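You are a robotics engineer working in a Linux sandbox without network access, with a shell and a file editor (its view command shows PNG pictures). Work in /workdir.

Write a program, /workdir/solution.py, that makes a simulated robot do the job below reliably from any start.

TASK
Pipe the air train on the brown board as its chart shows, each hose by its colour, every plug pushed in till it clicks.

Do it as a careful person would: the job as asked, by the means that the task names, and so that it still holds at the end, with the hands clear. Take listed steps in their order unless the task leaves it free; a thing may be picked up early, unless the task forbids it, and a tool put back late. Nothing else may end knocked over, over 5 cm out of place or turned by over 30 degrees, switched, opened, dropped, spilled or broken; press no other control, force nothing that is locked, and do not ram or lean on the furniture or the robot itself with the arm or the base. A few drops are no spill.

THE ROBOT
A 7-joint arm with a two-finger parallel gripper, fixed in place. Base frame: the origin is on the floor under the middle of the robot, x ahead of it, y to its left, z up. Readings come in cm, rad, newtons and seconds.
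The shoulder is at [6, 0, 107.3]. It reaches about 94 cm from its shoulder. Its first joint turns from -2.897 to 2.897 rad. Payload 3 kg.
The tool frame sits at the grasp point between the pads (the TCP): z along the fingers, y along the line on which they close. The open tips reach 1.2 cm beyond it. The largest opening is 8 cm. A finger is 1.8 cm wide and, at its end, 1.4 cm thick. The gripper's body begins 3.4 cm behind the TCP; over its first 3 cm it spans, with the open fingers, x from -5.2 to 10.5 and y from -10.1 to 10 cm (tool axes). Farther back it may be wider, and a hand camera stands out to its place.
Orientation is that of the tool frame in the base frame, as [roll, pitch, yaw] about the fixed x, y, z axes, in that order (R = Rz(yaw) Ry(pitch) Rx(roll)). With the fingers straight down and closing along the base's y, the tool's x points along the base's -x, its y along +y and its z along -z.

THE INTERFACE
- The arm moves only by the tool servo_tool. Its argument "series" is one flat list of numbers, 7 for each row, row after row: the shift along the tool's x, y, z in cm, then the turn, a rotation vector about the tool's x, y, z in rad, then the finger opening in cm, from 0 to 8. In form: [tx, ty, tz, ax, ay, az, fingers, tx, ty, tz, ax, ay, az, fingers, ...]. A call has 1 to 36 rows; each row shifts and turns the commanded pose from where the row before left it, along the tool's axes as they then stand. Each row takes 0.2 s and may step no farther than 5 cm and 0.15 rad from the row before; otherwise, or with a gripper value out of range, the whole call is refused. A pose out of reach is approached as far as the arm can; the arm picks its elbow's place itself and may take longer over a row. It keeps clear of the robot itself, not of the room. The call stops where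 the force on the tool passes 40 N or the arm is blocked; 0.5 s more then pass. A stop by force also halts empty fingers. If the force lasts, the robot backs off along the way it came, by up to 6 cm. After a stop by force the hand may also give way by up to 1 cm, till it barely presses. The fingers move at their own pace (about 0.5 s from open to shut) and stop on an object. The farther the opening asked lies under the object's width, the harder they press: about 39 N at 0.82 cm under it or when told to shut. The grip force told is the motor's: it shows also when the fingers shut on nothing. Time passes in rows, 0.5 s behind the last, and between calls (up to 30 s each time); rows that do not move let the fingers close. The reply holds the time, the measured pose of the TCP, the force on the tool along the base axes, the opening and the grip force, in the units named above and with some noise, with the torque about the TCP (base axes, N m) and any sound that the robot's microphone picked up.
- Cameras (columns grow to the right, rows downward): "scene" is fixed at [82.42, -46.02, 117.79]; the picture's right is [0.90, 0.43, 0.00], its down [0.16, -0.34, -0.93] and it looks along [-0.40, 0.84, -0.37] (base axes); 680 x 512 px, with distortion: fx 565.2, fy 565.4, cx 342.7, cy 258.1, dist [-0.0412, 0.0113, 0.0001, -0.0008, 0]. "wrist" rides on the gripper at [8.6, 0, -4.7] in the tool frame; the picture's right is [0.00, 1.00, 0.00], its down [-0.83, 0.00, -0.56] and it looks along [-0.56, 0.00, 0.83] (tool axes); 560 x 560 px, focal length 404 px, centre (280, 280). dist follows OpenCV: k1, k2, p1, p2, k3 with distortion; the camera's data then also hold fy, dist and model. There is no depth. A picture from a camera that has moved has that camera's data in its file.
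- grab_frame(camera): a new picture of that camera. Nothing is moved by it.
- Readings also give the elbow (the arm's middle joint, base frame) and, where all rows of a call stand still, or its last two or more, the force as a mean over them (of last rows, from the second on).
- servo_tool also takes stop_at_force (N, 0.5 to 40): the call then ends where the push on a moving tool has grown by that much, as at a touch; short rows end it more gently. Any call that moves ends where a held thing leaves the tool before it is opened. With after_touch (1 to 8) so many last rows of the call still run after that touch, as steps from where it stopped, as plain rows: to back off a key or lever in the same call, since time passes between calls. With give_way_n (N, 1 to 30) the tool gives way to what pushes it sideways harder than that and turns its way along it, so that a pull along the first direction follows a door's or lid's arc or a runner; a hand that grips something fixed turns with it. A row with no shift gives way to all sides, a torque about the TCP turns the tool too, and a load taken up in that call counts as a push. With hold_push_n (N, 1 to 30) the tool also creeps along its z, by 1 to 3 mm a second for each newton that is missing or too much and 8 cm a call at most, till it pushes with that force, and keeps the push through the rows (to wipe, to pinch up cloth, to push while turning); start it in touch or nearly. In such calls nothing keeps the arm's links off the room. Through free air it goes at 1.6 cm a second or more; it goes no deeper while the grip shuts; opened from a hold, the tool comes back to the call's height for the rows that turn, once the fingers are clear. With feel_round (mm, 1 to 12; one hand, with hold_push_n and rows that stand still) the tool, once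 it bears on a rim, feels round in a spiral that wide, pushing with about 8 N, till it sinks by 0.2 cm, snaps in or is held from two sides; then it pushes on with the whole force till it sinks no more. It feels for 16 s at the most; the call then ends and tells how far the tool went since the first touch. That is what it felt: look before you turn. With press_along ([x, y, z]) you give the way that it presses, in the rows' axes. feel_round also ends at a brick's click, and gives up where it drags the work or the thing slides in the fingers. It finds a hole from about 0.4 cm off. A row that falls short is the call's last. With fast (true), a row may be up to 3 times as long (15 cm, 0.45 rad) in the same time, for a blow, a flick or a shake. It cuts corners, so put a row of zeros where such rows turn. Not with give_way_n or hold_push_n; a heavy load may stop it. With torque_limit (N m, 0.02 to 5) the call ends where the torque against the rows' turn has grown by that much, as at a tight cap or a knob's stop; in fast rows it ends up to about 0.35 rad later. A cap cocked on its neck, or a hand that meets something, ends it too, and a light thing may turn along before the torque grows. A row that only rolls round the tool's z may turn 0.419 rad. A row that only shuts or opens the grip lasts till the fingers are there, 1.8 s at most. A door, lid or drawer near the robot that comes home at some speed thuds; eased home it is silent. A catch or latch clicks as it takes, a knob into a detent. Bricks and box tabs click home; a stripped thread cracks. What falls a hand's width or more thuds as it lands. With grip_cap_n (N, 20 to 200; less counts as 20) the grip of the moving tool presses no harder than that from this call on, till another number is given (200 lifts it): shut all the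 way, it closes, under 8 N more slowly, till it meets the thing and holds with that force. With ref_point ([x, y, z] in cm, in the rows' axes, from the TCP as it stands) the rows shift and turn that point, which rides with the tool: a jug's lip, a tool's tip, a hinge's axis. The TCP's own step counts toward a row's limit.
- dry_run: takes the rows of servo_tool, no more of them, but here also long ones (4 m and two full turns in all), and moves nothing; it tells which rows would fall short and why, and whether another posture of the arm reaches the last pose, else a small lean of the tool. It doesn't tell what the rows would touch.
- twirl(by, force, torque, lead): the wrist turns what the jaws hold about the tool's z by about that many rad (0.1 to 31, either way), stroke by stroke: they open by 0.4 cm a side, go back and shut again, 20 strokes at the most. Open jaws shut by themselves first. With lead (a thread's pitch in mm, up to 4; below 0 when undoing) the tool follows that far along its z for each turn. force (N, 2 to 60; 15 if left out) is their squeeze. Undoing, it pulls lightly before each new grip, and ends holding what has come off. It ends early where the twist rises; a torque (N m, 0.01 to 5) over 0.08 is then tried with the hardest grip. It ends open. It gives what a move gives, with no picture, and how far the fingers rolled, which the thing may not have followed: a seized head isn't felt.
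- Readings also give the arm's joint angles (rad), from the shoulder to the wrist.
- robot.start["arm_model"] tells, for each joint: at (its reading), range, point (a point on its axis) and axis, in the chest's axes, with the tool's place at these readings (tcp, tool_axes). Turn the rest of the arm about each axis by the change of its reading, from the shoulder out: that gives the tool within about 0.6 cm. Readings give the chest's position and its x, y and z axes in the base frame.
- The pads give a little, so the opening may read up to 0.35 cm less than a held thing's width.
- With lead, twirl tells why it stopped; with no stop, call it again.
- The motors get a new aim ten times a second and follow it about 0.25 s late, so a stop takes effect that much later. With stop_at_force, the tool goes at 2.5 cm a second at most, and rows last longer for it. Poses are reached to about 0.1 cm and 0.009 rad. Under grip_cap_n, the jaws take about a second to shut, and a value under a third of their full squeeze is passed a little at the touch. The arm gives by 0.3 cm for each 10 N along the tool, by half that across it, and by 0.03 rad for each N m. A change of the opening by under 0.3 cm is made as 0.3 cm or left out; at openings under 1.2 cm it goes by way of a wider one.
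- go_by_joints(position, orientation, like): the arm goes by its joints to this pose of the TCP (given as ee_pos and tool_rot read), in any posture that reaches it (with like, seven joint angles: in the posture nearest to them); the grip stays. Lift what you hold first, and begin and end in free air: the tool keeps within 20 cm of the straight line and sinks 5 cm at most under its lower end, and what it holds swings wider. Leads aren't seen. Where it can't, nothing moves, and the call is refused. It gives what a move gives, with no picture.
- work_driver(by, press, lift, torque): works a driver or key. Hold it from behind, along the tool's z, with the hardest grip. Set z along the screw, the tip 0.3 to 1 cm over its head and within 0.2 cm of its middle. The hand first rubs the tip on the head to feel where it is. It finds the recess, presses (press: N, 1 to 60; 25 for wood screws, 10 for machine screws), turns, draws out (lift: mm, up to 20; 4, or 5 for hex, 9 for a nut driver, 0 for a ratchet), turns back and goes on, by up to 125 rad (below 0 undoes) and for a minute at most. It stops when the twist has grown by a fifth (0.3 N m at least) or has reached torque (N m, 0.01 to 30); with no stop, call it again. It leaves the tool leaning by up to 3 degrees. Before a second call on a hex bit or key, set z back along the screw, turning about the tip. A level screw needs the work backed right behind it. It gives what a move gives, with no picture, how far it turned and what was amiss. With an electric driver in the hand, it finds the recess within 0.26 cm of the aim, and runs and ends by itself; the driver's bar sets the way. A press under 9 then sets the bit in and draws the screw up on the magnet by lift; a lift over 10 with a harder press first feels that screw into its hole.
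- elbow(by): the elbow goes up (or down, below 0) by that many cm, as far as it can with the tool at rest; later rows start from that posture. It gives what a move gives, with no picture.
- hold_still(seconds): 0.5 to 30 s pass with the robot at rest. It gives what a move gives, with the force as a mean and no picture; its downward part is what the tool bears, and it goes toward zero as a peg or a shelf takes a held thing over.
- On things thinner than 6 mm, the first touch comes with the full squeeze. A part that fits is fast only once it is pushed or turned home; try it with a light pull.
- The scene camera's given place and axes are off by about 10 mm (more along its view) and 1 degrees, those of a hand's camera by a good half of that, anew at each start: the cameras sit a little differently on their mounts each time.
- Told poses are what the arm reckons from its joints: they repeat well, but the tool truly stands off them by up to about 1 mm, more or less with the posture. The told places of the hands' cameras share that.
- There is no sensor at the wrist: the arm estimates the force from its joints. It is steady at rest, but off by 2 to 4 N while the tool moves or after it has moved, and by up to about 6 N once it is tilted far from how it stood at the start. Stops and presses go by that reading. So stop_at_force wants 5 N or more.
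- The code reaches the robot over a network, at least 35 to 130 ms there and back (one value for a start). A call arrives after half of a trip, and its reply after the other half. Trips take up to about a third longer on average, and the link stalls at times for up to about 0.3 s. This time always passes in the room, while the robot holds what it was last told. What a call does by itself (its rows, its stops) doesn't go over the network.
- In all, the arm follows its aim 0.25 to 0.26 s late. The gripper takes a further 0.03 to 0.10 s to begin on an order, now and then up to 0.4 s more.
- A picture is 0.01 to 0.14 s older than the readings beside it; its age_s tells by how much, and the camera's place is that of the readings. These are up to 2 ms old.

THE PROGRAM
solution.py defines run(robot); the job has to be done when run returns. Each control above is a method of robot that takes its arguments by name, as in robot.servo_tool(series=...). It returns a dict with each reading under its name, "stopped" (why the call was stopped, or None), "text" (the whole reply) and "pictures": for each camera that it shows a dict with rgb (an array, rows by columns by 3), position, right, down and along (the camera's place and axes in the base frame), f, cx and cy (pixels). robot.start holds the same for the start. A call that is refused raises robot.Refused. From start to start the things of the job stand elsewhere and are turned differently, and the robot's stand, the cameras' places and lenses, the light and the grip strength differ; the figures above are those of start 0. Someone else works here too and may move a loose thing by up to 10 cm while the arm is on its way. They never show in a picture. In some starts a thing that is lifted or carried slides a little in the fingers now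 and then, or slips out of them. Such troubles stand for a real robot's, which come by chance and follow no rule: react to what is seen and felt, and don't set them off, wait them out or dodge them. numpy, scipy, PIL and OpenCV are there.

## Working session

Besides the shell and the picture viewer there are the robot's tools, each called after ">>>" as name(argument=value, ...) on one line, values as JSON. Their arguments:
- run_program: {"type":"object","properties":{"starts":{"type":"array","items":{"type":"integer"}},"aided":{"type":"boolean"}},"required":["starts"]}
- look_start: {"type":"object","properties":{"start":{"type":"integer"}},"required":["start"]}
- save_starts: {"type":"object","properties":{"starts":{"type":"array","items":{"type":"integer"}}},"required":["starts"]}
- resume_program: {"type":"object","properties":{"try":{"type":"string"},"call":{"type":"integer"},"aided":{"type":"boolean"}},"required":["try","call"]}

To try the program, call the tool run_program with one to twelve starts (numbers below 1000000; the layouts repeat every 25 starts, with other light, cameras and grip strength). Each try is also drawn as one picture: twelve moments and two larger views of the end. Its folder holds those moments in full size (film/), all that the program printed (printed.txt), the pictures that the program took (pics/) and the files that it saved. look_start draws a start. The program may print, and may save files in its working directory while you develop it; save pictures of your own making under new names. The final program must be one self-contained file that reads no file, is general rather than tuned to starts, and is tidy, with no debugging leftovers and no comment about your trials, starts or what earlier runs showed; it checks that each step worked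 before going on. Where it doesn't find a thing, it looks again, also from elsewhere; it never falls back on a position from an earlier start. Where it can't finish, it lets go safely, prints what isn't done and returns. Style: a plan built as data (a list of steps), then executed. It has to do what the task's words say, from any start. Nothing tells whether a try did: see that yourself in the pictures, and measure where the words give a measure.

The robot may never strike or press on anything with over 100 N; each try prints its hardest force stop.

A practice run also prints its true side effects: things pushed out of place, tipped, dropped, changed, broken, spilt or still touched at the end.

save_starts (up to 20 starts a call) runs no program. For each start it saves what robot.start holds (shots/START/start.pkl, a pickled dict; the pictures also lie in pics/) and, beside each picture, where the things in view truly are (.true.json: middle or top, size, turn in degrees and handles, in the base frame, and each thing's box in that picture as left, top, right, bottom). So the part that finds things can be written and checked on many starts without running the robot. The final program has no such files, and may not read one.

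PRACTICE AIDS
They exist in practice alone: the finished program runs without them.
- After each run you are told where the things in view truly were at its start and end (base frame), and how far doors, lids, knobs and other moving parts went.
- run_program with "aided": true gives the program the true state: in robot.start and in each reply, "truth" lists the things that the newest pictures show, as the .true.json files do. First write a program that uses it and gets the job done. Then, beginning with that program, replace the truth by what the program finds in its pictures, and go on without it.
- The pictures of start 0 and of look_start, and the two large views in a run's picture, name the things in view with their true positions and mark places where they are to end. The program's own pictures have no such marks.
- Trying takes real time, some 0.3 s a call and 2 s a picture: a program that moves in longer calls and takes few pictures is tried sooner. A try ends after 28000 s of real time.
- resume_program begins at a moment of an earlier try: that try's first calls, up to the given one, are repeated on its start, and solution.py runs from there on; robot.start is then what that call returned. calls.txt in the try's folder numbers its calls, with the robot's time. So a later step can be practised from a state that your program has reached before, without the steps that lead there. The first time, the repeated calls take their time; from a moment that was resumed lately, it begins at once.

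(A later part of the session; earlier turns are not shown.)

```bash
cd /workdir; cat dev/src/f_arm.py dev/src/g_grasp.py
```

```text
# ---------------------------------------------------------------- moving

SAME = Pose(np.zeros(3), np.eye(3))
# The forearm as balls: how far back from the wrist, how far out along the wrist's axis, and the radius.
FOREARM = np.array([(0, 0, 5.5), (0, 7.5, 5.7), (9, 9, 3.7), (16, 7, 3.7), (22, 0, 6.5), (30, 0, 6.5)])


def placed(points, p, R):
    """Points given in the tool's axes, for one pose or for many."""
    return np.asarray(p)[..., None, :] + points @ np.swapaxes(R, -1, -2)


def rest_of(keys, here):
    """Of the key poses between the first and the last, those that still lie ahead."""
    apart = [np.linalg.norm(np.linspace(a.p, b.p, 9) - here.p, axis=1).min() for a, b in zip(keys, keys[1:])]
    return keys[1 + np.argmin(apart):-1]


class Arm:
    """The robot, with all poses in one working frame: first its base's, then the board's."""

    def __init__(self, robot):
        self.robot, self.reading = robot, robot.start
        self.mount, self.camera_offsets = SAME, []
        self.opening = 8.0
        self.arches, self.sounds = {}, ""
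        self.work_in(SAME)

    def work_in(self, origin):
        self.origin, self.kinematics = origin, Kinematics(self.robot.start, origin)
        self.solids = np.array([(-150, 150, -150, 150, 0, TABLE + 12)]) if origin is SAME else SOLIDS

    @property
    def pose(self):
        told = Pose(np.array(self.reading["ee_pos"]), Rot.from_euler("xyz", self.reading["tool_rot"]).as_matrix())
        return compose(inverse(self.origin), told)

    @property
    def joints(self):
        return np.array(self.reading["joint angles"])

    @property
    def width(self):
        return self.reading["opening"]

    def order(self, control, **arguments):
        """Calls one of the robot's controls, and keeps its readings and what was heard."""
        self.reading = getattr(self.robot, control)(**arguments)
        self.sounds += "".join(line for line in self.reading["text"].splitlines() if line.startswith("heard"))

    def servo(self, rows, **options):
        """Runs rows of shifts and turns; true if nothing stopped them."""
        for first in range(0, len(rows), 36):
            series = [float(x) for row in rows[first:first + 36] for x in (*row, self.opening)]
            self.order("servo_tool", series=series, **options)
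            if self.reading["stopped"]:
                return False
        return True

    def line(self, poses, step=2.0, **options):
        """Moves the tool straight from pose to pose; true if nothing stopped it."""
        rows, at = [], self.pose
        for goal in poses:
            for pose in between(at, goal, step, 0.1):
                shift = compose(inverse(at), pose)
                rows.append([*shift.p, *Rot.from_matrix(shift.R).as_rotvec()])
                at = pose
        return self.servo(rows, **options)

    def grip(self, opening):
        if opening != self.opening:
            self.opening = opening
            self.servo([np.zeros(6)])

    def view(self):
        self.order("hold_still", seconds=0.6)
        picture = self.robot.grab_frame(camera="wrist")["pictures"]["wrist"]
        told = compose(inverse(self.origin), told_pose(picture))
        self.camera_offsets.append(compose(inverse(told), self.pose))
        offset = Pose(np.median([x.p for x in self.camera_offsets], 0),
                      Rot.from_matrix([x.R for x in self.camera_offsets]).mean().as_matrix())
        return View(picture, compose(told, self.mount), compose(told, offset), self.width)

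    def arch_boxes(self, but=None, height=99):
        """Boxes round the hoses that stand up from the board, up to that height."""
        return [np.c_[np.r_[line.min(0)[:2] - 1.5, 0], np.minimum(line.max(0) + 1.5, [99, 99, height])].ravel()
                for colour, line in self.arches.items() if colour != but]

    def link_room(self, Q, boxes):
        """For each posture, how far wrist and elbow keep from the workplace, and the forearm from these boxes too."""
        p, R, P, A = self.kinematics.forward(Q)
        wrist = p[:, None] - np.array([[13.5], [22]]) * R[:, None, :, 2]
        forearm = P[:, 5:6] - FOREARM[:, :1] * A[:, 4:5] + FOREARM[:, 1:2] * A[:, 5:6]
        return np.c_[gap(wrist, self.solids) - 5.5, gap(P[:, 3], self.solids) - 8.5,
                     gap(forearm, np.vstack([self.solids, *boxes])) - FOREARM[:, 2]].min(1)

    def path_room(self, Q, load, boxes):
        """For each posture, how far the whole arm and its load keep from the workplace and these boxes."""
        p, R, _, _ = self.kinematics.forward(Q)
        hand = placed(np.vstack([PALM[::3], finger_points(self.width)[::3], shell(WRIST_BOX, 6.0), *load]), p, R)
        return np.minimum(gap(hand, np.vstack([self.solids, *boxes])).min(1), self.link_room(Q, boxes))

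    def is_free(self, q):
        """Whether a posture keeps clear of the joints' stops, the workplace and the plugs that stand in it."""
        return self.kinematics.margin(q) > 0.12 and self.link_room(q, self.arch_boxes(height=16)) > 0.5

    def postures(self, pose):
        return list(filter(self.is_free, self.kinematics.postures(pose))) if self.kinematics.may_reach(pose) else []

    def entries(self, before, pose):
        """Free postures at the first pose from which the tool can go straight on to the second."""
        found = [self.kinematics.follow([before], q, q, True)[0][0] for q in self.postures(pose)]
        return [q for q in found if self.is_free(q) and np.linalg.norm(self.kinematics.forward(q)[0] - before.p) < 0.1]

    def paths(self, first, keys, lasts, steady=True):
        """Joint paths through the key poses with their costs, the cheapest first."""
        poses = [pose for a, b in zip(keys, keys[1:]) for pose in between(a, b, 4.0, 0.2)]
        found = []
        for last in lasts:
            count = max(1, int(np.abs(last - first).max() / 0.25 / len(poses)))
            fine = [x for a, b in zip([keys[0]] + poses, poses) for x in between(a, b, 4.0 / count, 0.2 / count)]
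            found.append(self.kinematics.follow(fine, first, last, steady))
        return sorted(found, key=lambda path: path[1])

    def detours(self, goal):
        """Ways to the goal: straight, then ever farther round by the front and over the top."""
        start = self.pose
        yield []
        if self.solids is SOLIDS:
            for front, height in [(-13, 14), (-17, 22), (99, 24), (-22, 34), (99, 44)]:
                yield [Pose(np.array([x.p[0], min(x.p[1], front), max(x.p[2], height)]), x.R) for x in (start, goal)]

    def travel(self, goal, ways=None, postures=None, load=(), hose=None, tries=4):
        """Goes to the goal by the joints, on the first way that is clear of all but the hose that it holds.

        A held hose is kept steady if it can be. Where no way is clear, the arm may brush the standing hoses.
        """
        start, lasts = self.pose, (postures or self.postures(goal))[:8]
        for height, steady, way in product([99, 15], [True, False] if hose else [False], ways or self.detours(goal)):
            for Q, cost in self.paths(self.joints, [start, *way, goal], lasts, steady):
                Q = np.vstack([self.joints, Q])
                if cost > 400 or np.abs(np.diff(Q, axis=0)).max() > 1.2:
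                    continue
                room = self.path_room(Q, load, self.arch_boxes(hose, height))
                along = np.r_[0, np.cumsum(np.linalg.norm(np.diff(self.kinematics.forward(Q)[0], axis=0), axis=1))]
                needed = np.minimum(room[0] + 0.1 * along, room[-1] + 0.1 * (along[-1] - along)) - 0.3
                if (room >= np.minimum(needed, 1.2)).all() and tries:
                    if not self._follow(Q, goal, np.clip(room - 0.8, 0.4, 2.0 if hose else 4.0)):
                        ways = ways and [rest_of([start, *keys, goal], self.pose) for keys in ways]
                        self.travel(goal, ways, postures, load, hose, tries - 1)
                    return
        raise NoWay("the arm finds no clear way to its next pose")

    def _follow(self, Q, goal, leeway):
        """Runs a joint path in a few straight pieces that stray no more than leeway; false if the arm left it."""
        p, R, _, _ = self.kinematics.forward(Q)
        poses = [*map(Pose, p[:-1], R[:-1]), goal]
        corners = np.array([[0, -10, -4], [0, 10, -4], [10, 0, -5], [0, 0, 2.0]])
        planned, i = placed(corners, p, R), 0
        while i < len(Q) - 1:
            j = i + 1
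            while j + 1 < len(Q) and np.abs(Q[j + 1] - Q[i]).max() < 1.3:
                straight = placed(corners, *self.kinematics.forward(np.linspace(Q[i], Q[j + 1], j + 2 - i))[:2])
                if (np.linalg.norm(straight - planned[i:j + 2], axis=2).max(1) > leeway[i:j + 2]).any():
                    break
                j += 1
            while j > i and not self._go(poses[j], Q[j]):
                j = (i + j) // 2
            if j == i:
                j += 1
                self.line([poses[j]], step=1.5, stop_at_force=15)
            if self.reading["stopped"]:
                raise Trouble(f"a move ended early ({self.reading['stopped']})")
            if np.abs(self.joints - Q[j]).max() > 0.6 or np.linalg.norm(self.pose.p - poses[j].p) > 1:
                return False
            i = j
        return True

    def _go(self, pose, posture):
        """One move by the joints; false if the robot refuses it."""
        p, R = compose(self.origin, pose)
        with suppress(self.robot.Refused):
            self.order("go_by_joints", position=p.tolist(), orientation=Rot.from_matrix(R).as_euler("xyz").tolist(),
                       like=posture.tolist())
            return True
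        return False


# ---------------------------------------------------------------- grasps

# A plug is gripped slantwise, so that the same grip serves on the table and over a socket.
GRIP_BACK, GRIP_DEPTH, SLANT = 3.35, 0.85, np.radians(45)
HELD = Plug(np.array([GRIP_BACK - GRIP_DEPTH, 0, GRIP_BACK + GRIP_DEPTH]) / np.sqrt(2), unit([1, 0, 1]))
SLOTS = [(left[1] + right[0]) / 2 for left, right in zip(HEADS, HEADS[1:])]


class Grasp(namedtuple("Grasp", "pose way opening")):
    """Where the hand shuts, along which way it comes, and how far it is open till then."""

    @property
    def approach(self):
        """From the side, the hand comes in on a slight downward slope."""
        return unit(self.way + 0.6 * self.pose.R[:, 2] * (self.way[2] > -0.5))

    @property
    def before(self):
        return Pose(self.pose.p - 6 * self.approach, self.pose.R)

    def room(self, solids):
        """How far the hand keeps from the solids while it comes in; the fingertips may skim them."""
        p = self.pose.p - np.multiply.outer([0, 3, 6], self.approach)
        fingers, palm = placed(finger_points(self.opening), p[:2], self.pose.R), placed(PALM, p, self.pose.R)
        if fingers[..., 2].min() < 0.03:
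            return -1.0
        return min(gap(fingers + 0.6 * UP * (fingers[..., 2:] < 1), solids).min() + 0.2, gap(palm, solids).min())

    def clutter(self, balls):
        """How deep, in all, the fingers would dig into these balls or pinch them; the palm counts less."""
        local = (balls[:, :3] - self.pose.p + np.multiply.outer([0, 1, 2, 4], self.approach)[:, None]) @ self.pose.R
        jaws = [(-0.9, 0.9, -self.opening / 2, self.opening / 2, -3.4, 1.2), *finger_boxes(self.opening)]
        return sum(weight * np.maximum(balls[:, 3] + 0.1 - gap(local, boxes).min(0), 0).sum()
                   for boxes, weight in [(jaws, 1.0), (PALM_BOXES, 0.1)])

    def hose_room(self, line):
        """How far the gripper's body keeps from the hose along that line."""
        fine = np.linspace(line[:-1], line[1:], 4)
        return gap((fine - self.pose.p) @ self.pose.R, PALM_BOXES).min() - HOSE_RADIUS

    def resembles(self, other):
        shift = compose(inverse(self.pose), other.pose)
        return np.linalg.norm(shift.p) < 1.0 and Rot.from_matrix(shift.R).magnitude() < 0.2


def grasp_at(point, axis, way, slant, depth, opening, camera=1):
    """The hand comes along way, leans by slant toward axis, and closes across both."""
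    way = unit(way - axis * (way @ axis))
    R = frame(np.sin(slant) * axis + np.cos(slant) * way, camera * (np.cos(slant) * axis - np.sin(slant) * way))
    pose = Pose(point - depth * way, R)
    lowest = placed(finger_points(opening), *pose)[:, 2].min()
    return Grasp(Pose(pose.p + UP * np.clip(0.06 - lowest, 0, 0.3), R), way, opening)


def plug_grasp(plug, way, slant=SLANT, opening=3.4):
    return grasp_at(plug.at(GRIP_BACK), plug.axis, way, slant, GRIP_DEPTH, opening)


def skewed(plug, way, degrees):
    """The plug as jaws that are turned about way will straighten it."""
    axis = turn(way * np.radians(degrees)) @ plug.axis
    return Plug(plug.at(GRIP_BACK) + GRIP_BACK * axis, axis)


def apart_from(balls, middle, axis):
    """The balls that aren't on the stretch of hose or plug through middle."""
    along = (balls[:, :3] - middle) @ axis
    aside = np.linalg.norm(balls[:, :3] - middle - np.outer(along, axis), axis=1)
    return balls[aside > 0.7 + 0.15 * np.abs(along)]


def ways_onto(axis):
    """Directions from which a hand might come onto something with this axis, each with a cost."""
    usual = -UP if abs(axis[2]) < 0.75 else heading(0)
    usual = unit(usual - axis * (usual @ axis))
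    return [(turn(axis * np.radians(roll)) @ usual, abs(roll) / 20)
            for roll in (0, 6, -6, 12, -12, 20, -20, 30, -30, 40, -40, 55, -55, 70, -70, 90, -90)]


def upright(held, yaw, tip):
    """The tool pose that holds the plug tip down at that place, the hand facing along the heading."""
    R = frame(-UP, -heading(yaw)) @ frame(held.axis, np.array([1.0, 0, -1])).T
    return Pose(tip - R @ held.tip, R)


def hanging_place(socket, yaw, hang):
    """Where the other plug's middle comes to hang, if the hand seats one with that heading."""
    return SOCKETS[socket] + UP + turn(0.85 * yaw * UP) @ hang


def hanging_cost(socket, other, yaw, hang):
    """How awkward it is to leave the hose's other end hanging there: best free and high before the units."""
    s, d, z = hanging_place(socket, yaw, hang)
    here, onward = SOCKETS[socket][0], np.sign(SOCKETS[other][0] - SOCKETS[socket][0])
    cost = 0.4 * max(0.0, (here - s) * onward) + 0.8 * np.clip(5.6 - z, -0.5, 2.5)
    cost += 2.2 * max(0.0, 3.2 - np.hypot(*hang[:2])) ** 2
    if s < HEADS[-1][1] + 1:
        left, right = sorted([s, here + 0.8 * (s - here)])
        slot = any(left - 1 < x < right + 1 for x in SLOTS) or s < HEADS[0][0]
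        return cost + max(0.0, d + 5.0) * (2.5 if slot else 1.2)
    return cost + 0.6 * max(0.0, d + 3.0)


def lies_flat(ends):
    """Whether the hose lies on the table, as far as it isn't held up by an end that is fast."""
    line = ends[0].line[:20]
    on_table = all(end.line[:, 2].min() > -1 for end in ends)
    return bool(on_table and line[:, 2].max() < 3.2 and gap(line, BOARD).min() > 0.1)


def sliding(pivot, angle, shift):
    """The level motion that turns by angle about pivot, then shifts."""
    spin = turn(UP * angle)
    return Pose(pivot + shift - spin @ pivot, spin)
```

```bash
cd /workdir; cat dev/src/h_job.py dev/src/i_choose.py
```

```text
# ---------------------------------------------------------------- what is known of the job, and looking

# What the chart shows. The black hose's other end is fixed to the pump.
CHART = {"red": ("FLOW OUT", "FOAM IN"), "yellow": ("FOAM OUT", "TRAP IN"), "green": ("TRAP OUT", "METER IN"),
         "blue": ("DRYER OUT", "FLOW IN"), "black": ("DRYER IN",)}

# Views as (turned left, sloping down) in degrees, the best first.
FROM_ABOVE = [(0, 68), (-35, 58), (35, 58), (20, 80), (-20, 80), (60, 60), (-60, 60), (0, 50), (-25, 42), (25, 42)]
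FROM_FRONT = [(0, 25), (-28, 25), (28, 25), (-14, 40), (14, 40), (0, 50), (-40, 40), (40, 40)]
STATIONS = [np.array([s, d, 0.0]) for s, d in [(-22, -9), (5, -11), (30, -11), (55, -4)]]


def seat(socket):
    return Plug(SOCKETS[socket] - PIN_END * UP, -UP)


def balls_of(ends):
    return np.vstack([np.zeros((0, 4))] + [end.balls for end in ends])


class Watcher:
    """Finds the board and the hoses, and keeps track of which plugs are in."""

    def __init__(self, robot):
        self.arm = Arm(robot)
        self.seated = set()
        self.ends = {colour: [] for colour in CHART}
        self.hanging = dict.fromkeys(CHART)
        self.under = set()

    def free_sockets(self, colour):
        return [socket for socket in CHART[colour] if socket not in self.seated]

    def anchor(self, colour):
        """Where one end of the hose is fast, or None."""
        fast = [SOCKETS[socket] for socket in CHART[colour] if socket in self.seated]
        return PUMP_OUTLET if colour == "black" else fast[0] if fast else None

    def obstacles(self):
        """The workplace with the plugs that stand in it."""
        standing = [(s - r, s + r, -r, r, z, z + height) for s, _, z in map(SOCKETS.get, self.seated)
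                    for r, height in [(0.8, 2.4), (0.45, 3.4), (0.2, 4.4)]]
        return np.vstack([SOLIDS, *standing])

    def look_from(self, pose):
        """A view from that pose, or None where the hand has no room or the arm can't get there."""
        arm = self.arm
        if gap(placed(np.vstack([PALM, finger_points(8)]), *pose), np.vstack([arm.solids, *arm.arch_boxes()])).min() < 1.5:
            return None
        try:
            arm.travel(pose)
        except NoWay:
            return None
        return arm.view()

    def look_round(self, target, angles, distance, count=3):
        self.arm.grip(8.0)
        views = []
        for yaw, slope in np.radians(angles):
            direction = np.cos(slope) * heading(yaw) - np.sin(slope) * UP
            poses = (look_pose(target, direction, distance * farther, -heading(yaw)) for farther in (1, 1.25))
            views += islice(filter(None, map(self.look_from, poses)), 1)
            if len(views) == count:
                break
        return views

    def find_board(self):
        """Finds the row of sockets, and from it the board's frame."""
        arm = self.arm
        arm.work_in(SAME)
        scene, shoulder = told_pose(arm.robot.start["pictures"]["scene"]), arm.kinematics.shoulder
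        aim = scene.p + scene.R[:, 2] * (TABLE + 6 - scene.p[2]) / scene.R[2, 2]
        bearing = np.arctan2(*(aim - shoulder)[1::-1])
        for reach, swing in product((57, 45, 68), (0, -0.4, 0.4, -0.8, 0.8, -1.3, 1.3, -1.8, 1.8)):
            out = heading(bearing + swing - np.pi / 2)
            view = self.look_from(look_pose(np.r_[shoulder[:2], TABLE + 10] + reach * out, 0.35 * out - UP, 38, -out))
            if board := view and guess_board(view, shoulder):
                return arm.work_in(board)
        raise Trouble("the board's sockets are not to be seen")

    def measure_board(self):
        """Refines the board's frame, and finds how the hand camera sits on its mount."""
        arm, views = self.arm, []
        arm.mount = SAME
        for s, yaw, slope, distance in [(18, 0, 75, 36), (6, -50, 62, 26), (12, 60, 75, 31), (30, 50, 62, 26),
                                        (24, -60, 75, 31), (28, 0, 42, 24), (18, 0, 50, 32), (7, 0, 42, 24)]:
            views += self.look_round(np.array([s, 0, 10.0]), [(yaw, slope)], distance)
        arm.mount, correction = calibrate(views)
        arm.work_in(compose(arm.origin, correction))

    def sight(self, colour, views, box):
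        """Notes the hose's loose ends, if the views show any of it in the box."""
        ends = find_ends(views, colour, box, self.obstacles(), len(self.free_sockets(colour)))
        anchor = self.anchor(colour)
        if ends and not ends[0].plug and anchor is not None:
            first, last = np.linalg.norm(ends[0].line[[0, -1], :2] - anchor[:2], axis=1)
            ends = [End(None, ends[0].line[::1 if first > last else -1])]
        self.ends[colour] = ends or self.ends[colour]
        return ends

    def find_hoses(self):
        """Notes where each hose lies, and which lies under which."""
        views = [view for station in STATIONS for view in self.look_round(station, FROM_ABOVE, 38, 2)]
        found = [colour for colour in CHART if self.sight(colour, views, (*TABLE_TOP[:3], 22, 0.3, 2.4))]
        hidden = {(a, b): hidden_by(views, b, self.ends[a]) for a, b in permutations(found, 2) if b != "black"}
        self.under = {(a, b) for a, b in hidden if hidden[a, b] > hidden.get((b, a), 9) + 0.3}

    def order(self):
        """The colours as listed, but a hose that lies on another before that one."""
        left, order = list(CHART), []
        while left:
            order.append(min(left, key=lambda colour: any((colour, other) in self.under for other in left)))
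            left.remove(order[-1])
        return order

    def locate(self, colour):
        """Looks for the hose's loose ends, first where they were, then everywhere. Returns the views."""
        if self.hanging[colour] is not None:
            s, _, z = self.hanging[colour]
            views = self.look_round(np.array([s, -3.5, max(z, 3) + 2]), FROM_FRONT, 23)
            self.confirm(colour, views)
            if any(end.plug for end in self.sight(colour, views, (s - 9, s + 9, -13, 3, 0.3, 15))):
                return views
        anchor = self.anchor(colour)
        targets = [self.middle(colour)] if self.ends[colour] else [] if anchor is None else [anchor]
        targets += sorted(STATIONS, key=lambda station: np.linalg.norm(station - (targets + STATIONS)[0]))
        for target in targets:
            for _ in range(3):
                views = self.look_round(target, FROM_ABOVE, 33)
                box = (target[0] - 24, target[0] + 24, TABLE_TOP[2] - 2, target[1] + 22, 0.3, 16)
                ends = self.sight(colour, views, box)
                if not ends or np.linalg.norm(self.middle(colour) - target) < (9 if ends[0].plug else 3):
                    break
                target = self.middle(colour)
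            if ends:
                for other in CHART:
                    if other != colour and (np.linalg.norm(balls_of(self.ends[other])[:, :3] - target, axis=1) < 16).any():
                        self.sight(other, views, (*box[:5], 2.7))
                return views
        raise Trouble(f"the {colour} hose is not to be seen")

    def middle(self, colour):
        """The middle of the loose part of a hose, as last seen."""
        points = np.vstack([End(end.plug, end.line[:16 if end.plug else None]).balls[:, :3] for end in self.ends[colour]])
        return np.clip((points.min(0) + points.max(0)) / 2, (TABLE_TOP[0], TABLE_TOP[2], 0), (TABLE_TOP[1], 15, 10))

    def stands(self, colour, socket, views):
        """Whether the views show a plug of that colour fully home in the socket; None if they don't show the place."""
        views = [view for view in views if view.sight(seat(socket).at(np.array([1.8, 4.5])))[2].all()]
        if len(views) < 2:
            return None
        plug, _ = fit_plug(views, colour, seat(socket))
        off = plug.at(2.4) - seat(socket).at(2.4)
        return likeness(views, colour, *plug)[0] > 0.45 and np.hypot(*off[:2]) < 0.6 and off[2] < 0.45

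    def confirm(self, colour, views):
        """Checks that the hose's plugs which have clicked still stand in their sockets."""
        for socket in self.seated & set(CHART[colour]):
            if self.stands(colour, socket, views) not in (None, True):
                self.note_out(colour, socket)
                raise Trouble(f"the {colour} plug doesn't stand in {socket}")

    def note_in(self, colour, socket, hanging):
        """Notes a seated plug, and where the hose's other one hangs if that is still loose."""
        other = self.anchor(colour) if hanging is None else hanging
        self.seated.add(socket)
        self.ends[colour], self.hanging[colour] = [], hanging
        self.arm.arches[colour] = arch(SOCKETS[socket] + 3.4 * UP, other + 3 * UP)

    def note_out(self, colour, socket):
        self.seated.discard(socket)
        self.ends[colour], self.hanging[colour] = [End(None, SOCKETS[socket][None])], None
        if self.anchor(colour) is None:
            self.arm.arches.pop(colour, None)


# ---------------------------------------------------------------- choosing how to take and where to put

# A place to take a hose by: which end is wanted, how far along the hose from that end's plug, and whether at the bend.
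Handle = namedtuple("Handle", "point axis radius wanted arc by_bend")
# A plug to take: how the jaws are skewed on it, the grasp, where it goes, and how its other end will hang (or None).
Pick = namedtuple("Pick", "plug skew grasp socket yaw hang")
SLIDE_HEIGHT = 4.0
# Where a held plug's tip waits, from its socket.
WAITING = np.array([0.0, -8.5, 2.5])


class Planner(Watcher):
    def __init__(self, robot):
        super().__init__(robot)
        self.missed, self.awkward = [], []

    def placements(self, colour, held, hang):
        """Sockets and headings for the held plug that leave the hand room, each with a cost, the best first."""
        free, obstacles, hand, options = self.free_sockets(colour), self.obstacles(), np.vstack([PALM, finger_points(2.0)]), []
        hoses = np.vstack([PUMP_OUTLET + [[-1, 0, 3], [-3, 0, 4]],
                           *(line for other, line in self.arm.arches.items() if other != colour)])
        for socket, yaw in product(free, np.radians(np.arange(-80, 81, 10))):
            pose = upright(held, yaw, seat(socket).tip)
            brushed = gap((hoses - pose.p) @ pose.R, [*PALM_BOXES, WRIST_BOX]) < HOSE_RADIUS
            cost = abs(yaw) + 0.06 * brushed.sum() + 40 * max(0.0, 0.25 - gap(placed(hand, *pose), obstacles).min())
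            if hang is not None:
                cost += hanging_cost(socket, free[1 - free.index(socket)], yaw, hang)
                cost += 4 * sum(np.linalg.norm((hanging_place(socket, yaw, hang) - x)[:2]) < 2.5 for x in self.awkward)
            options.append((cost, socket, yaw))
        return sorted(options)

    def placement(self, colour, held, hang):
        """The best of them that the arm reaches with ease: its cost, socket and heading."""
        best = (99.0, None, 0.0)
        for cost, socket, yaw in self.placements(colour, held, hang):
            if cost >= best[0]:
                break
            ease = min(max(map(self.arm.kinematics.margin, self.arm.postures(upright(held, yaw, tip))), default=-99)
                       for tip in (seat(socket).tip, SOCKETS[socket] + WAITING))
            best = min(best, (cost + 10 * max(0.0, 0.4 - ease), socket, yaw))
        return best

    def onward_costs(self, colour):
        """For each loose end, how much worse it is to seat it first than the other one."""
        ends = self.ends[colour]
        if self.anchor(colour) is not None or not ends[0].plug:
            return np.zeros(len(ends))
        hangs = [end.hang for end in ends] + [np.array([-np.sign(ends[0].hang[0]) * HANG_ASIDE, 0, -HANG_LOWER])]
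        costs = np.array([self.placement(colour, HELD, hang)[0] for hang in hangs[:2]])
        return (costs - costs.min())[:len(ends)]

    def choose_pick(self, colour, leeway):
        """The best slanted grasp on a loose plug, or None."""
        obstacles, balls, options = self.obstacles(), balls_of(sum(self.ends.values(), [])), []
        for end, onward in zip(self.ends[colour], self.onward_costs(colour)):
            if not end.plug or onward > leeway:
                continue
            around = apart_from(balls, end.plug.at(2.4), end.plug.axis)
            for (way, cost), skew, slant, opening in product(
                    ways_onto(end.plug.axis), (0, 8, -8, 16, -16, 24, -24), (45, 49, 40, 54, 35, 59), (3.4, 2.4)):
                cost += onward + abs(skew) / 8 + abs(slant - 45) / 6 + 0.6 * (opening < 3)
                if opening > 2.1 + 0.035 * abs(skew):
                    options.append((cost, end, around, way, skew, np.radians(slant), opening))
        best = None
        for cost, end, around, way, skew, slant, opening in sorted(options, key=lambda option: option[0]):
            if best and cost > best[0]:
                break
            plug = skewed(end.plug, way, skew)
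            grasp = plug_grasp(plug, way, slant, opening)
            # A plug that hangs swings away as soon as the gripper's body touches its hose.
            pushes = max(0.0, 0.35 * (plug.axis[2] < -0.5) - grasp.hose_room(end.line[:12]))
            missed = sum(map(grasp.resembles, self.missed))
            if pushes > 0.45 or missed > 1 or not self.arm.kinematics.may_reach(grasp.pose):
                continue
            if (room := grasp.room(obstacles)) < 0.2 or (clutter := grasp.clutter(around)) > 0.5:
                continue
            cost += 4 * clutter + 8 * pushes + 2 * missed + (3 + 6 * bool(self.missed)) * max(0.0, 0.8 - room)
            if (not best or cost < best[0]) and self.arm.entries(grasp.before, grasp.pose):
                best = cost, end, skew, grasp, plug.moved(inverse(grasp.pose))
        if not best:
            return None
        _, end, skew, grasp, held = best
        hang = end.hang if self.anchor(colour) is None else None
        return Pick(end.plug, skew, grasp, *self.placement(colour, held, hang)[1:], hang)

    def suits(self, plug):
        """Whether a plug that lay about so could be grasped slantwise, with some leeway."""
        level = Plug(np.r_[plug.tip[:2], 0.72], unit(plug.axis * [1, 1, 0]))
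        grasps = [plug_grasp(skewed(level, UP, skew), -UP) for skew in (0, -20, 20)]
        return (all(self.arm.kinematics.may_reach(grasp.before, 3.5) for grasp in grasps)
                and grasps[0].room(SOLIDS[:-1]) > 1.2 and all(self.arm.postures(grasp.pose) for grasp in grasps))

    def resting_places(self, colour, aside):
        """Where before the board a plug could be laid, with the hose's other one that far aside; the best first."""
        others = balls_of(sum((ends for other, ends in self.ends.items() if other != colour), []))[:, :3]
        places = []
        for s, sign in product(range(-5, 50, 5), (1, -1)):
            plug, partner = (Plug(np.array([s, -13 + sign * share * aside, 1.1]), np.array([sign, 0, 0.0]))
                             for share in (-0.35, 0.35))
            crowding = (np.abs(others - plug.at(10))[:, :2] < [15, 9]).all(1).sum()
            if colour != "black" or (s < 10 and sign > 0):
                places.append((crowding + abs(s - 25) + 50 * (not self.suits(plug)) + 25 * (not self.suits(partner)), plug))
        return [plug for _, plug in sorted(places, key=lambda place: place[0])]

    def handles(self, colour):
        """Places to take the hose by, each with a cost."""
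        ends, loose, flat, out = self.ends[colour], self.anchor(colour) is None, lies_flat(self.ends[colour]), []
        for wanted, onward in zip(ends, self.onward_costs(colour)):
            for end in ends:
                if end.plug:
                    arc = -2 if end is wanted else HOSE_LENGTH + 2
                    out.append((onward + 3 * (not flat) + 5 * (arc > 0),
                                Handle(end.plug.at(2.7), end.plug.axis, 0.72, wanted, arc, False)))
            first = 0 if wanted.plug or not loose else max(0, HOSE_LENGTH - len(wanted.line)) // 2
            for k in range(2, min(len(wanted.line) - 2, HOSE_LENGTH if loose else 13)):
                point, axis, arc = wanted.line[k], unit(wanted.line[k - 1] - wanted.line[k + 1]), first + k
                if point[2] < 1.0:
                    point, axis = np.r_[point[:2], HOSE_RADIUS], unit(axis * [1, 1, 0])
                near_plug, near_middle = 1.5 + arc / 4 + 3 * (loose and not flat), 3 + abs(arc - HOSE_LENGTH / 2) / 2
                out.append((onward + min(near_plug, near_middle, 7),
                            Handle(point, axis, HOSE_RADIUS, wanted, arc, loose and abs(arc - HOSE_LENGTH / 2) < 10)))
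        return [(cost, handle) for cost, handle in out if handle.point[2] > 0]

    def handle_grasps(self, colour, tried):
        """Grasps on the hose or a plug by which it can be moved, the best first."""
        obstacles, balls, queue = self.obstacles(), balls_of(sum(self.ends.values(), [])), []
        for (cost, handle), skew, slant, camera in product(
                self.handles(colour), (0, 20, -20), np.radians([0, 25, -25, 48, -48]), (1, -1)):
            cost += abs(slant) * 2 + abs(skew) / 12 + 2 * sum(np.linalg.norm(handle.point - x) < 2.5 for x in tried)
            way = ways_onto(handle.axis)[0][0]
            depth = 1.2 * np.cos(slant) + 0.9 * abs(np.sin(slant)) - min(0.8, handle.point[2] - 0.06)
            axis, opening = turn(way * np.radians(skew)) @ handle.axis, 2 * handle.radius + 1.3 + 0.03 * abs(skew)
            queue.append((cost, len(queue), False, handle, (axis, way, slant, depth, opening, camera)))
        heapq.heapify(queue)
        while queue:
            cost, rank, checked, handle, grasp = heapq.heappop(queue)
            if checked:
                if self.arm.entries(grasp.before, grasp.pose):
                    yield handle, grasp
                continue
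            grasp = grasp_at(handle.point, *grasp)
            if self.arm.kinematics.may_reach(grasp.before) and grasp.room(obstacles) > 0.4:
                cost += 5 * grasp.clutter(apart_from(balls, handle.point, handle.axis))
                heapq.heappush(queue, (cost, rank, True, handle, grasp))

    def swings(self, colour, points, heavy, pivot, outward):
        """Turns about pivot and shifts that leave the points clear, and the heavy ones inland; the best first.

        What lies at the pivot can be drawn outward, but hardly be pushed, or slip sideways.
        """
        rest = balls_of(sum((ends for other, ends in self.ends.items() if other != colour), []))
        rest = cKDTree(np.vstack([rest[:, :2], [999, 999]]))
        anchor, options = self.anchor(colour), []
        for angle in np.radians(np.arange(-96, 97, 6)):
            spin = turn(UP * angle)
            shifts = lattice((-1, 24, -1, 1, 0, 0), 1.0) @ frame(UP, spin @ outward).T
            moved = (pivot + shifts[:, None] + (points - pivot) @ spin.T) * [1, 1, 0]
            s, d = moved[..., 0], moved[..., 1]
            inland = np.min([s - TABLE_TOP[0], TABLE_TOP[1] - s, d - TABLE_TOP[2]], 0)
            fine = (gap(moved, [BOARD, CHART_STAND]).min(1) > 1.0) & (inland > np.where(heavy, 3.0, -8)).all(1)
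            if anchor is not None:
                fine &= np.linalg.norm(moved[:, 0] - anchor, axis=1) < HOSE_LENGTH - 5
            crowding = np.maximum(0, 3.5 - rest.query(moved[..., :2], distance_upper_bound=4)[0]) * (1 + 3 * heavy)
            costs = np.linalg.norm(moved - points * [1, 1, 0], axis=2).mean(1) + 8 * crowding.mean(1)
            costs += (np.maximum(0, np.where(heavy, 6, 1) - inland) * np.where(heavy, 1.6, 0.6)).max(1)
            options += [(cost, angle, shift) for cost, shift in zip(costs[fine], shifts[fine]) if cost < 32]
        return [option[1:] for option in sorted(options, key=lambda option: option[0])]

    def slides(self, colour, handle, grasp):
        """For a hose that lies flat: key poses that slide it to where it suits.

        Held by a plug or by its bend, the hose swings round the other of the two, and draws that after it.
        """
        ends, wanted = self.ends[colour], handle.wanted
        plug = wanted.plug or Plug(wanted.line[0], unit(wanted.line[0] - wanted.line[2]))
        plugs = [end.plug.at(back) for end in ends if end.plug for back in (1.0, 3.0)]
        points = np.vstack([*plugs, wanted.line[:HOSE_LENGTH if self.anchor(colour) is None else 8:3]])
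        pivot = plug.at(2.4) if handle.by_bend else wanted.line[:HOSE_LENGTH // 2 + 1][-1]
        beside = [plug.at(2.4) - end.plug.at(2.4) for end in ends if end.plug and end is not wanted]
        heavy = np.arange(len(points)) < len(plugs)
        for angle, shift in self.swings(colour, points, heavy, pivot, handle.point - pivot):
            motions = [sliding(pivot, angle * share, shift * share) for share in np.linspace(0, 1, 5)]
            step = plug.moved(motions[-1]).at(2.4) - plug.at(2.4)
            parted = all(np.linalg.norm(x) > 3.6 or (step @ unit(x) > 3 and handle.arc < 9) for x in beside)
            clear = min(gap(placed(points * [1, 1, 0], *motion), BOARD).min() for motion in motions[2:]) > -0.1
            if np.linalg.norm(step) + 12 * abs(angle) > 4 and parted and clear and self.suits(plug.moved(motions[-1])):
                poses = [compose(motion, grasp.pose) for motion in motions]
                yield [raised(pose, SLIDE_HEIGHT) for pose in poses] + poses[-1:]

    def lifts(self, colour, handle, grasp):
        """Key poses that lift the hose clear of everything, and lay it down along the board."""
        plug, height = handle.wanted.plug, 14 if colour == "black" else 30
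        aside = handle.wanted.hang[0] * np.sign(HOSE_LENGTH / 2 - handle.arc) if plug else HANG_ASIDE
        hold = compose(inverse(Pose(handle.point, frame(grasp.way, handle.axis))), grasp.pose)
        first = raised(grasp.pose, SLIDE_HEIGHT)
        for place, side in product(self.resting_places(colour, np.copysign(HANG_ASIDE, aside)), (1, -1)):
            if handle.by_bend:
                goal = compose(Pose(place.at(19), frame(-UP, side * heading(0))), hold)
                over = Pose(goal.p + 14 * place.axis + (height - 5) * UP, goal.R)
            else:
                goal = compose(Pose(place.at(4.8 + min(handle.arc, HOSE_LENGTH - handle.arc)), frame(-UP, place.axis)), hold)
                over = raised(goal, height)
            drawn = 8 * (side < 0) * unit((self.arm.kinematics.shoulder - first.p) * [1, 1, 0])
            yield [first, Pose(np.r_[(first.p + drawn)[:2], over.p[2] + 3], first.R), over, raised(goal, 3), goal]

    def choose_move(self, colour, tried):
        """A handle, a grasp on it, and the key poses that take the hose to a better place."""
        grasps = list(islice(self.handle_grasps(colour, tried), 10))
        for ways, (handle, grasp) in product([self.slides, self.lifts][1 - lies_flat(self.ends[colour]):], grasps):
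            for way in islice(ways(colour, handle, grasp), 16):
                if all(Grasp(pose, -UP, grasp.opening).room(SOLIDS) > 0.3 and self.arm.postures(pose) for pose in way[::-1]):
                    return handle, grasp, way
        raise Trouble(f"the hand can't bring the {colour} hose to a better place")
```

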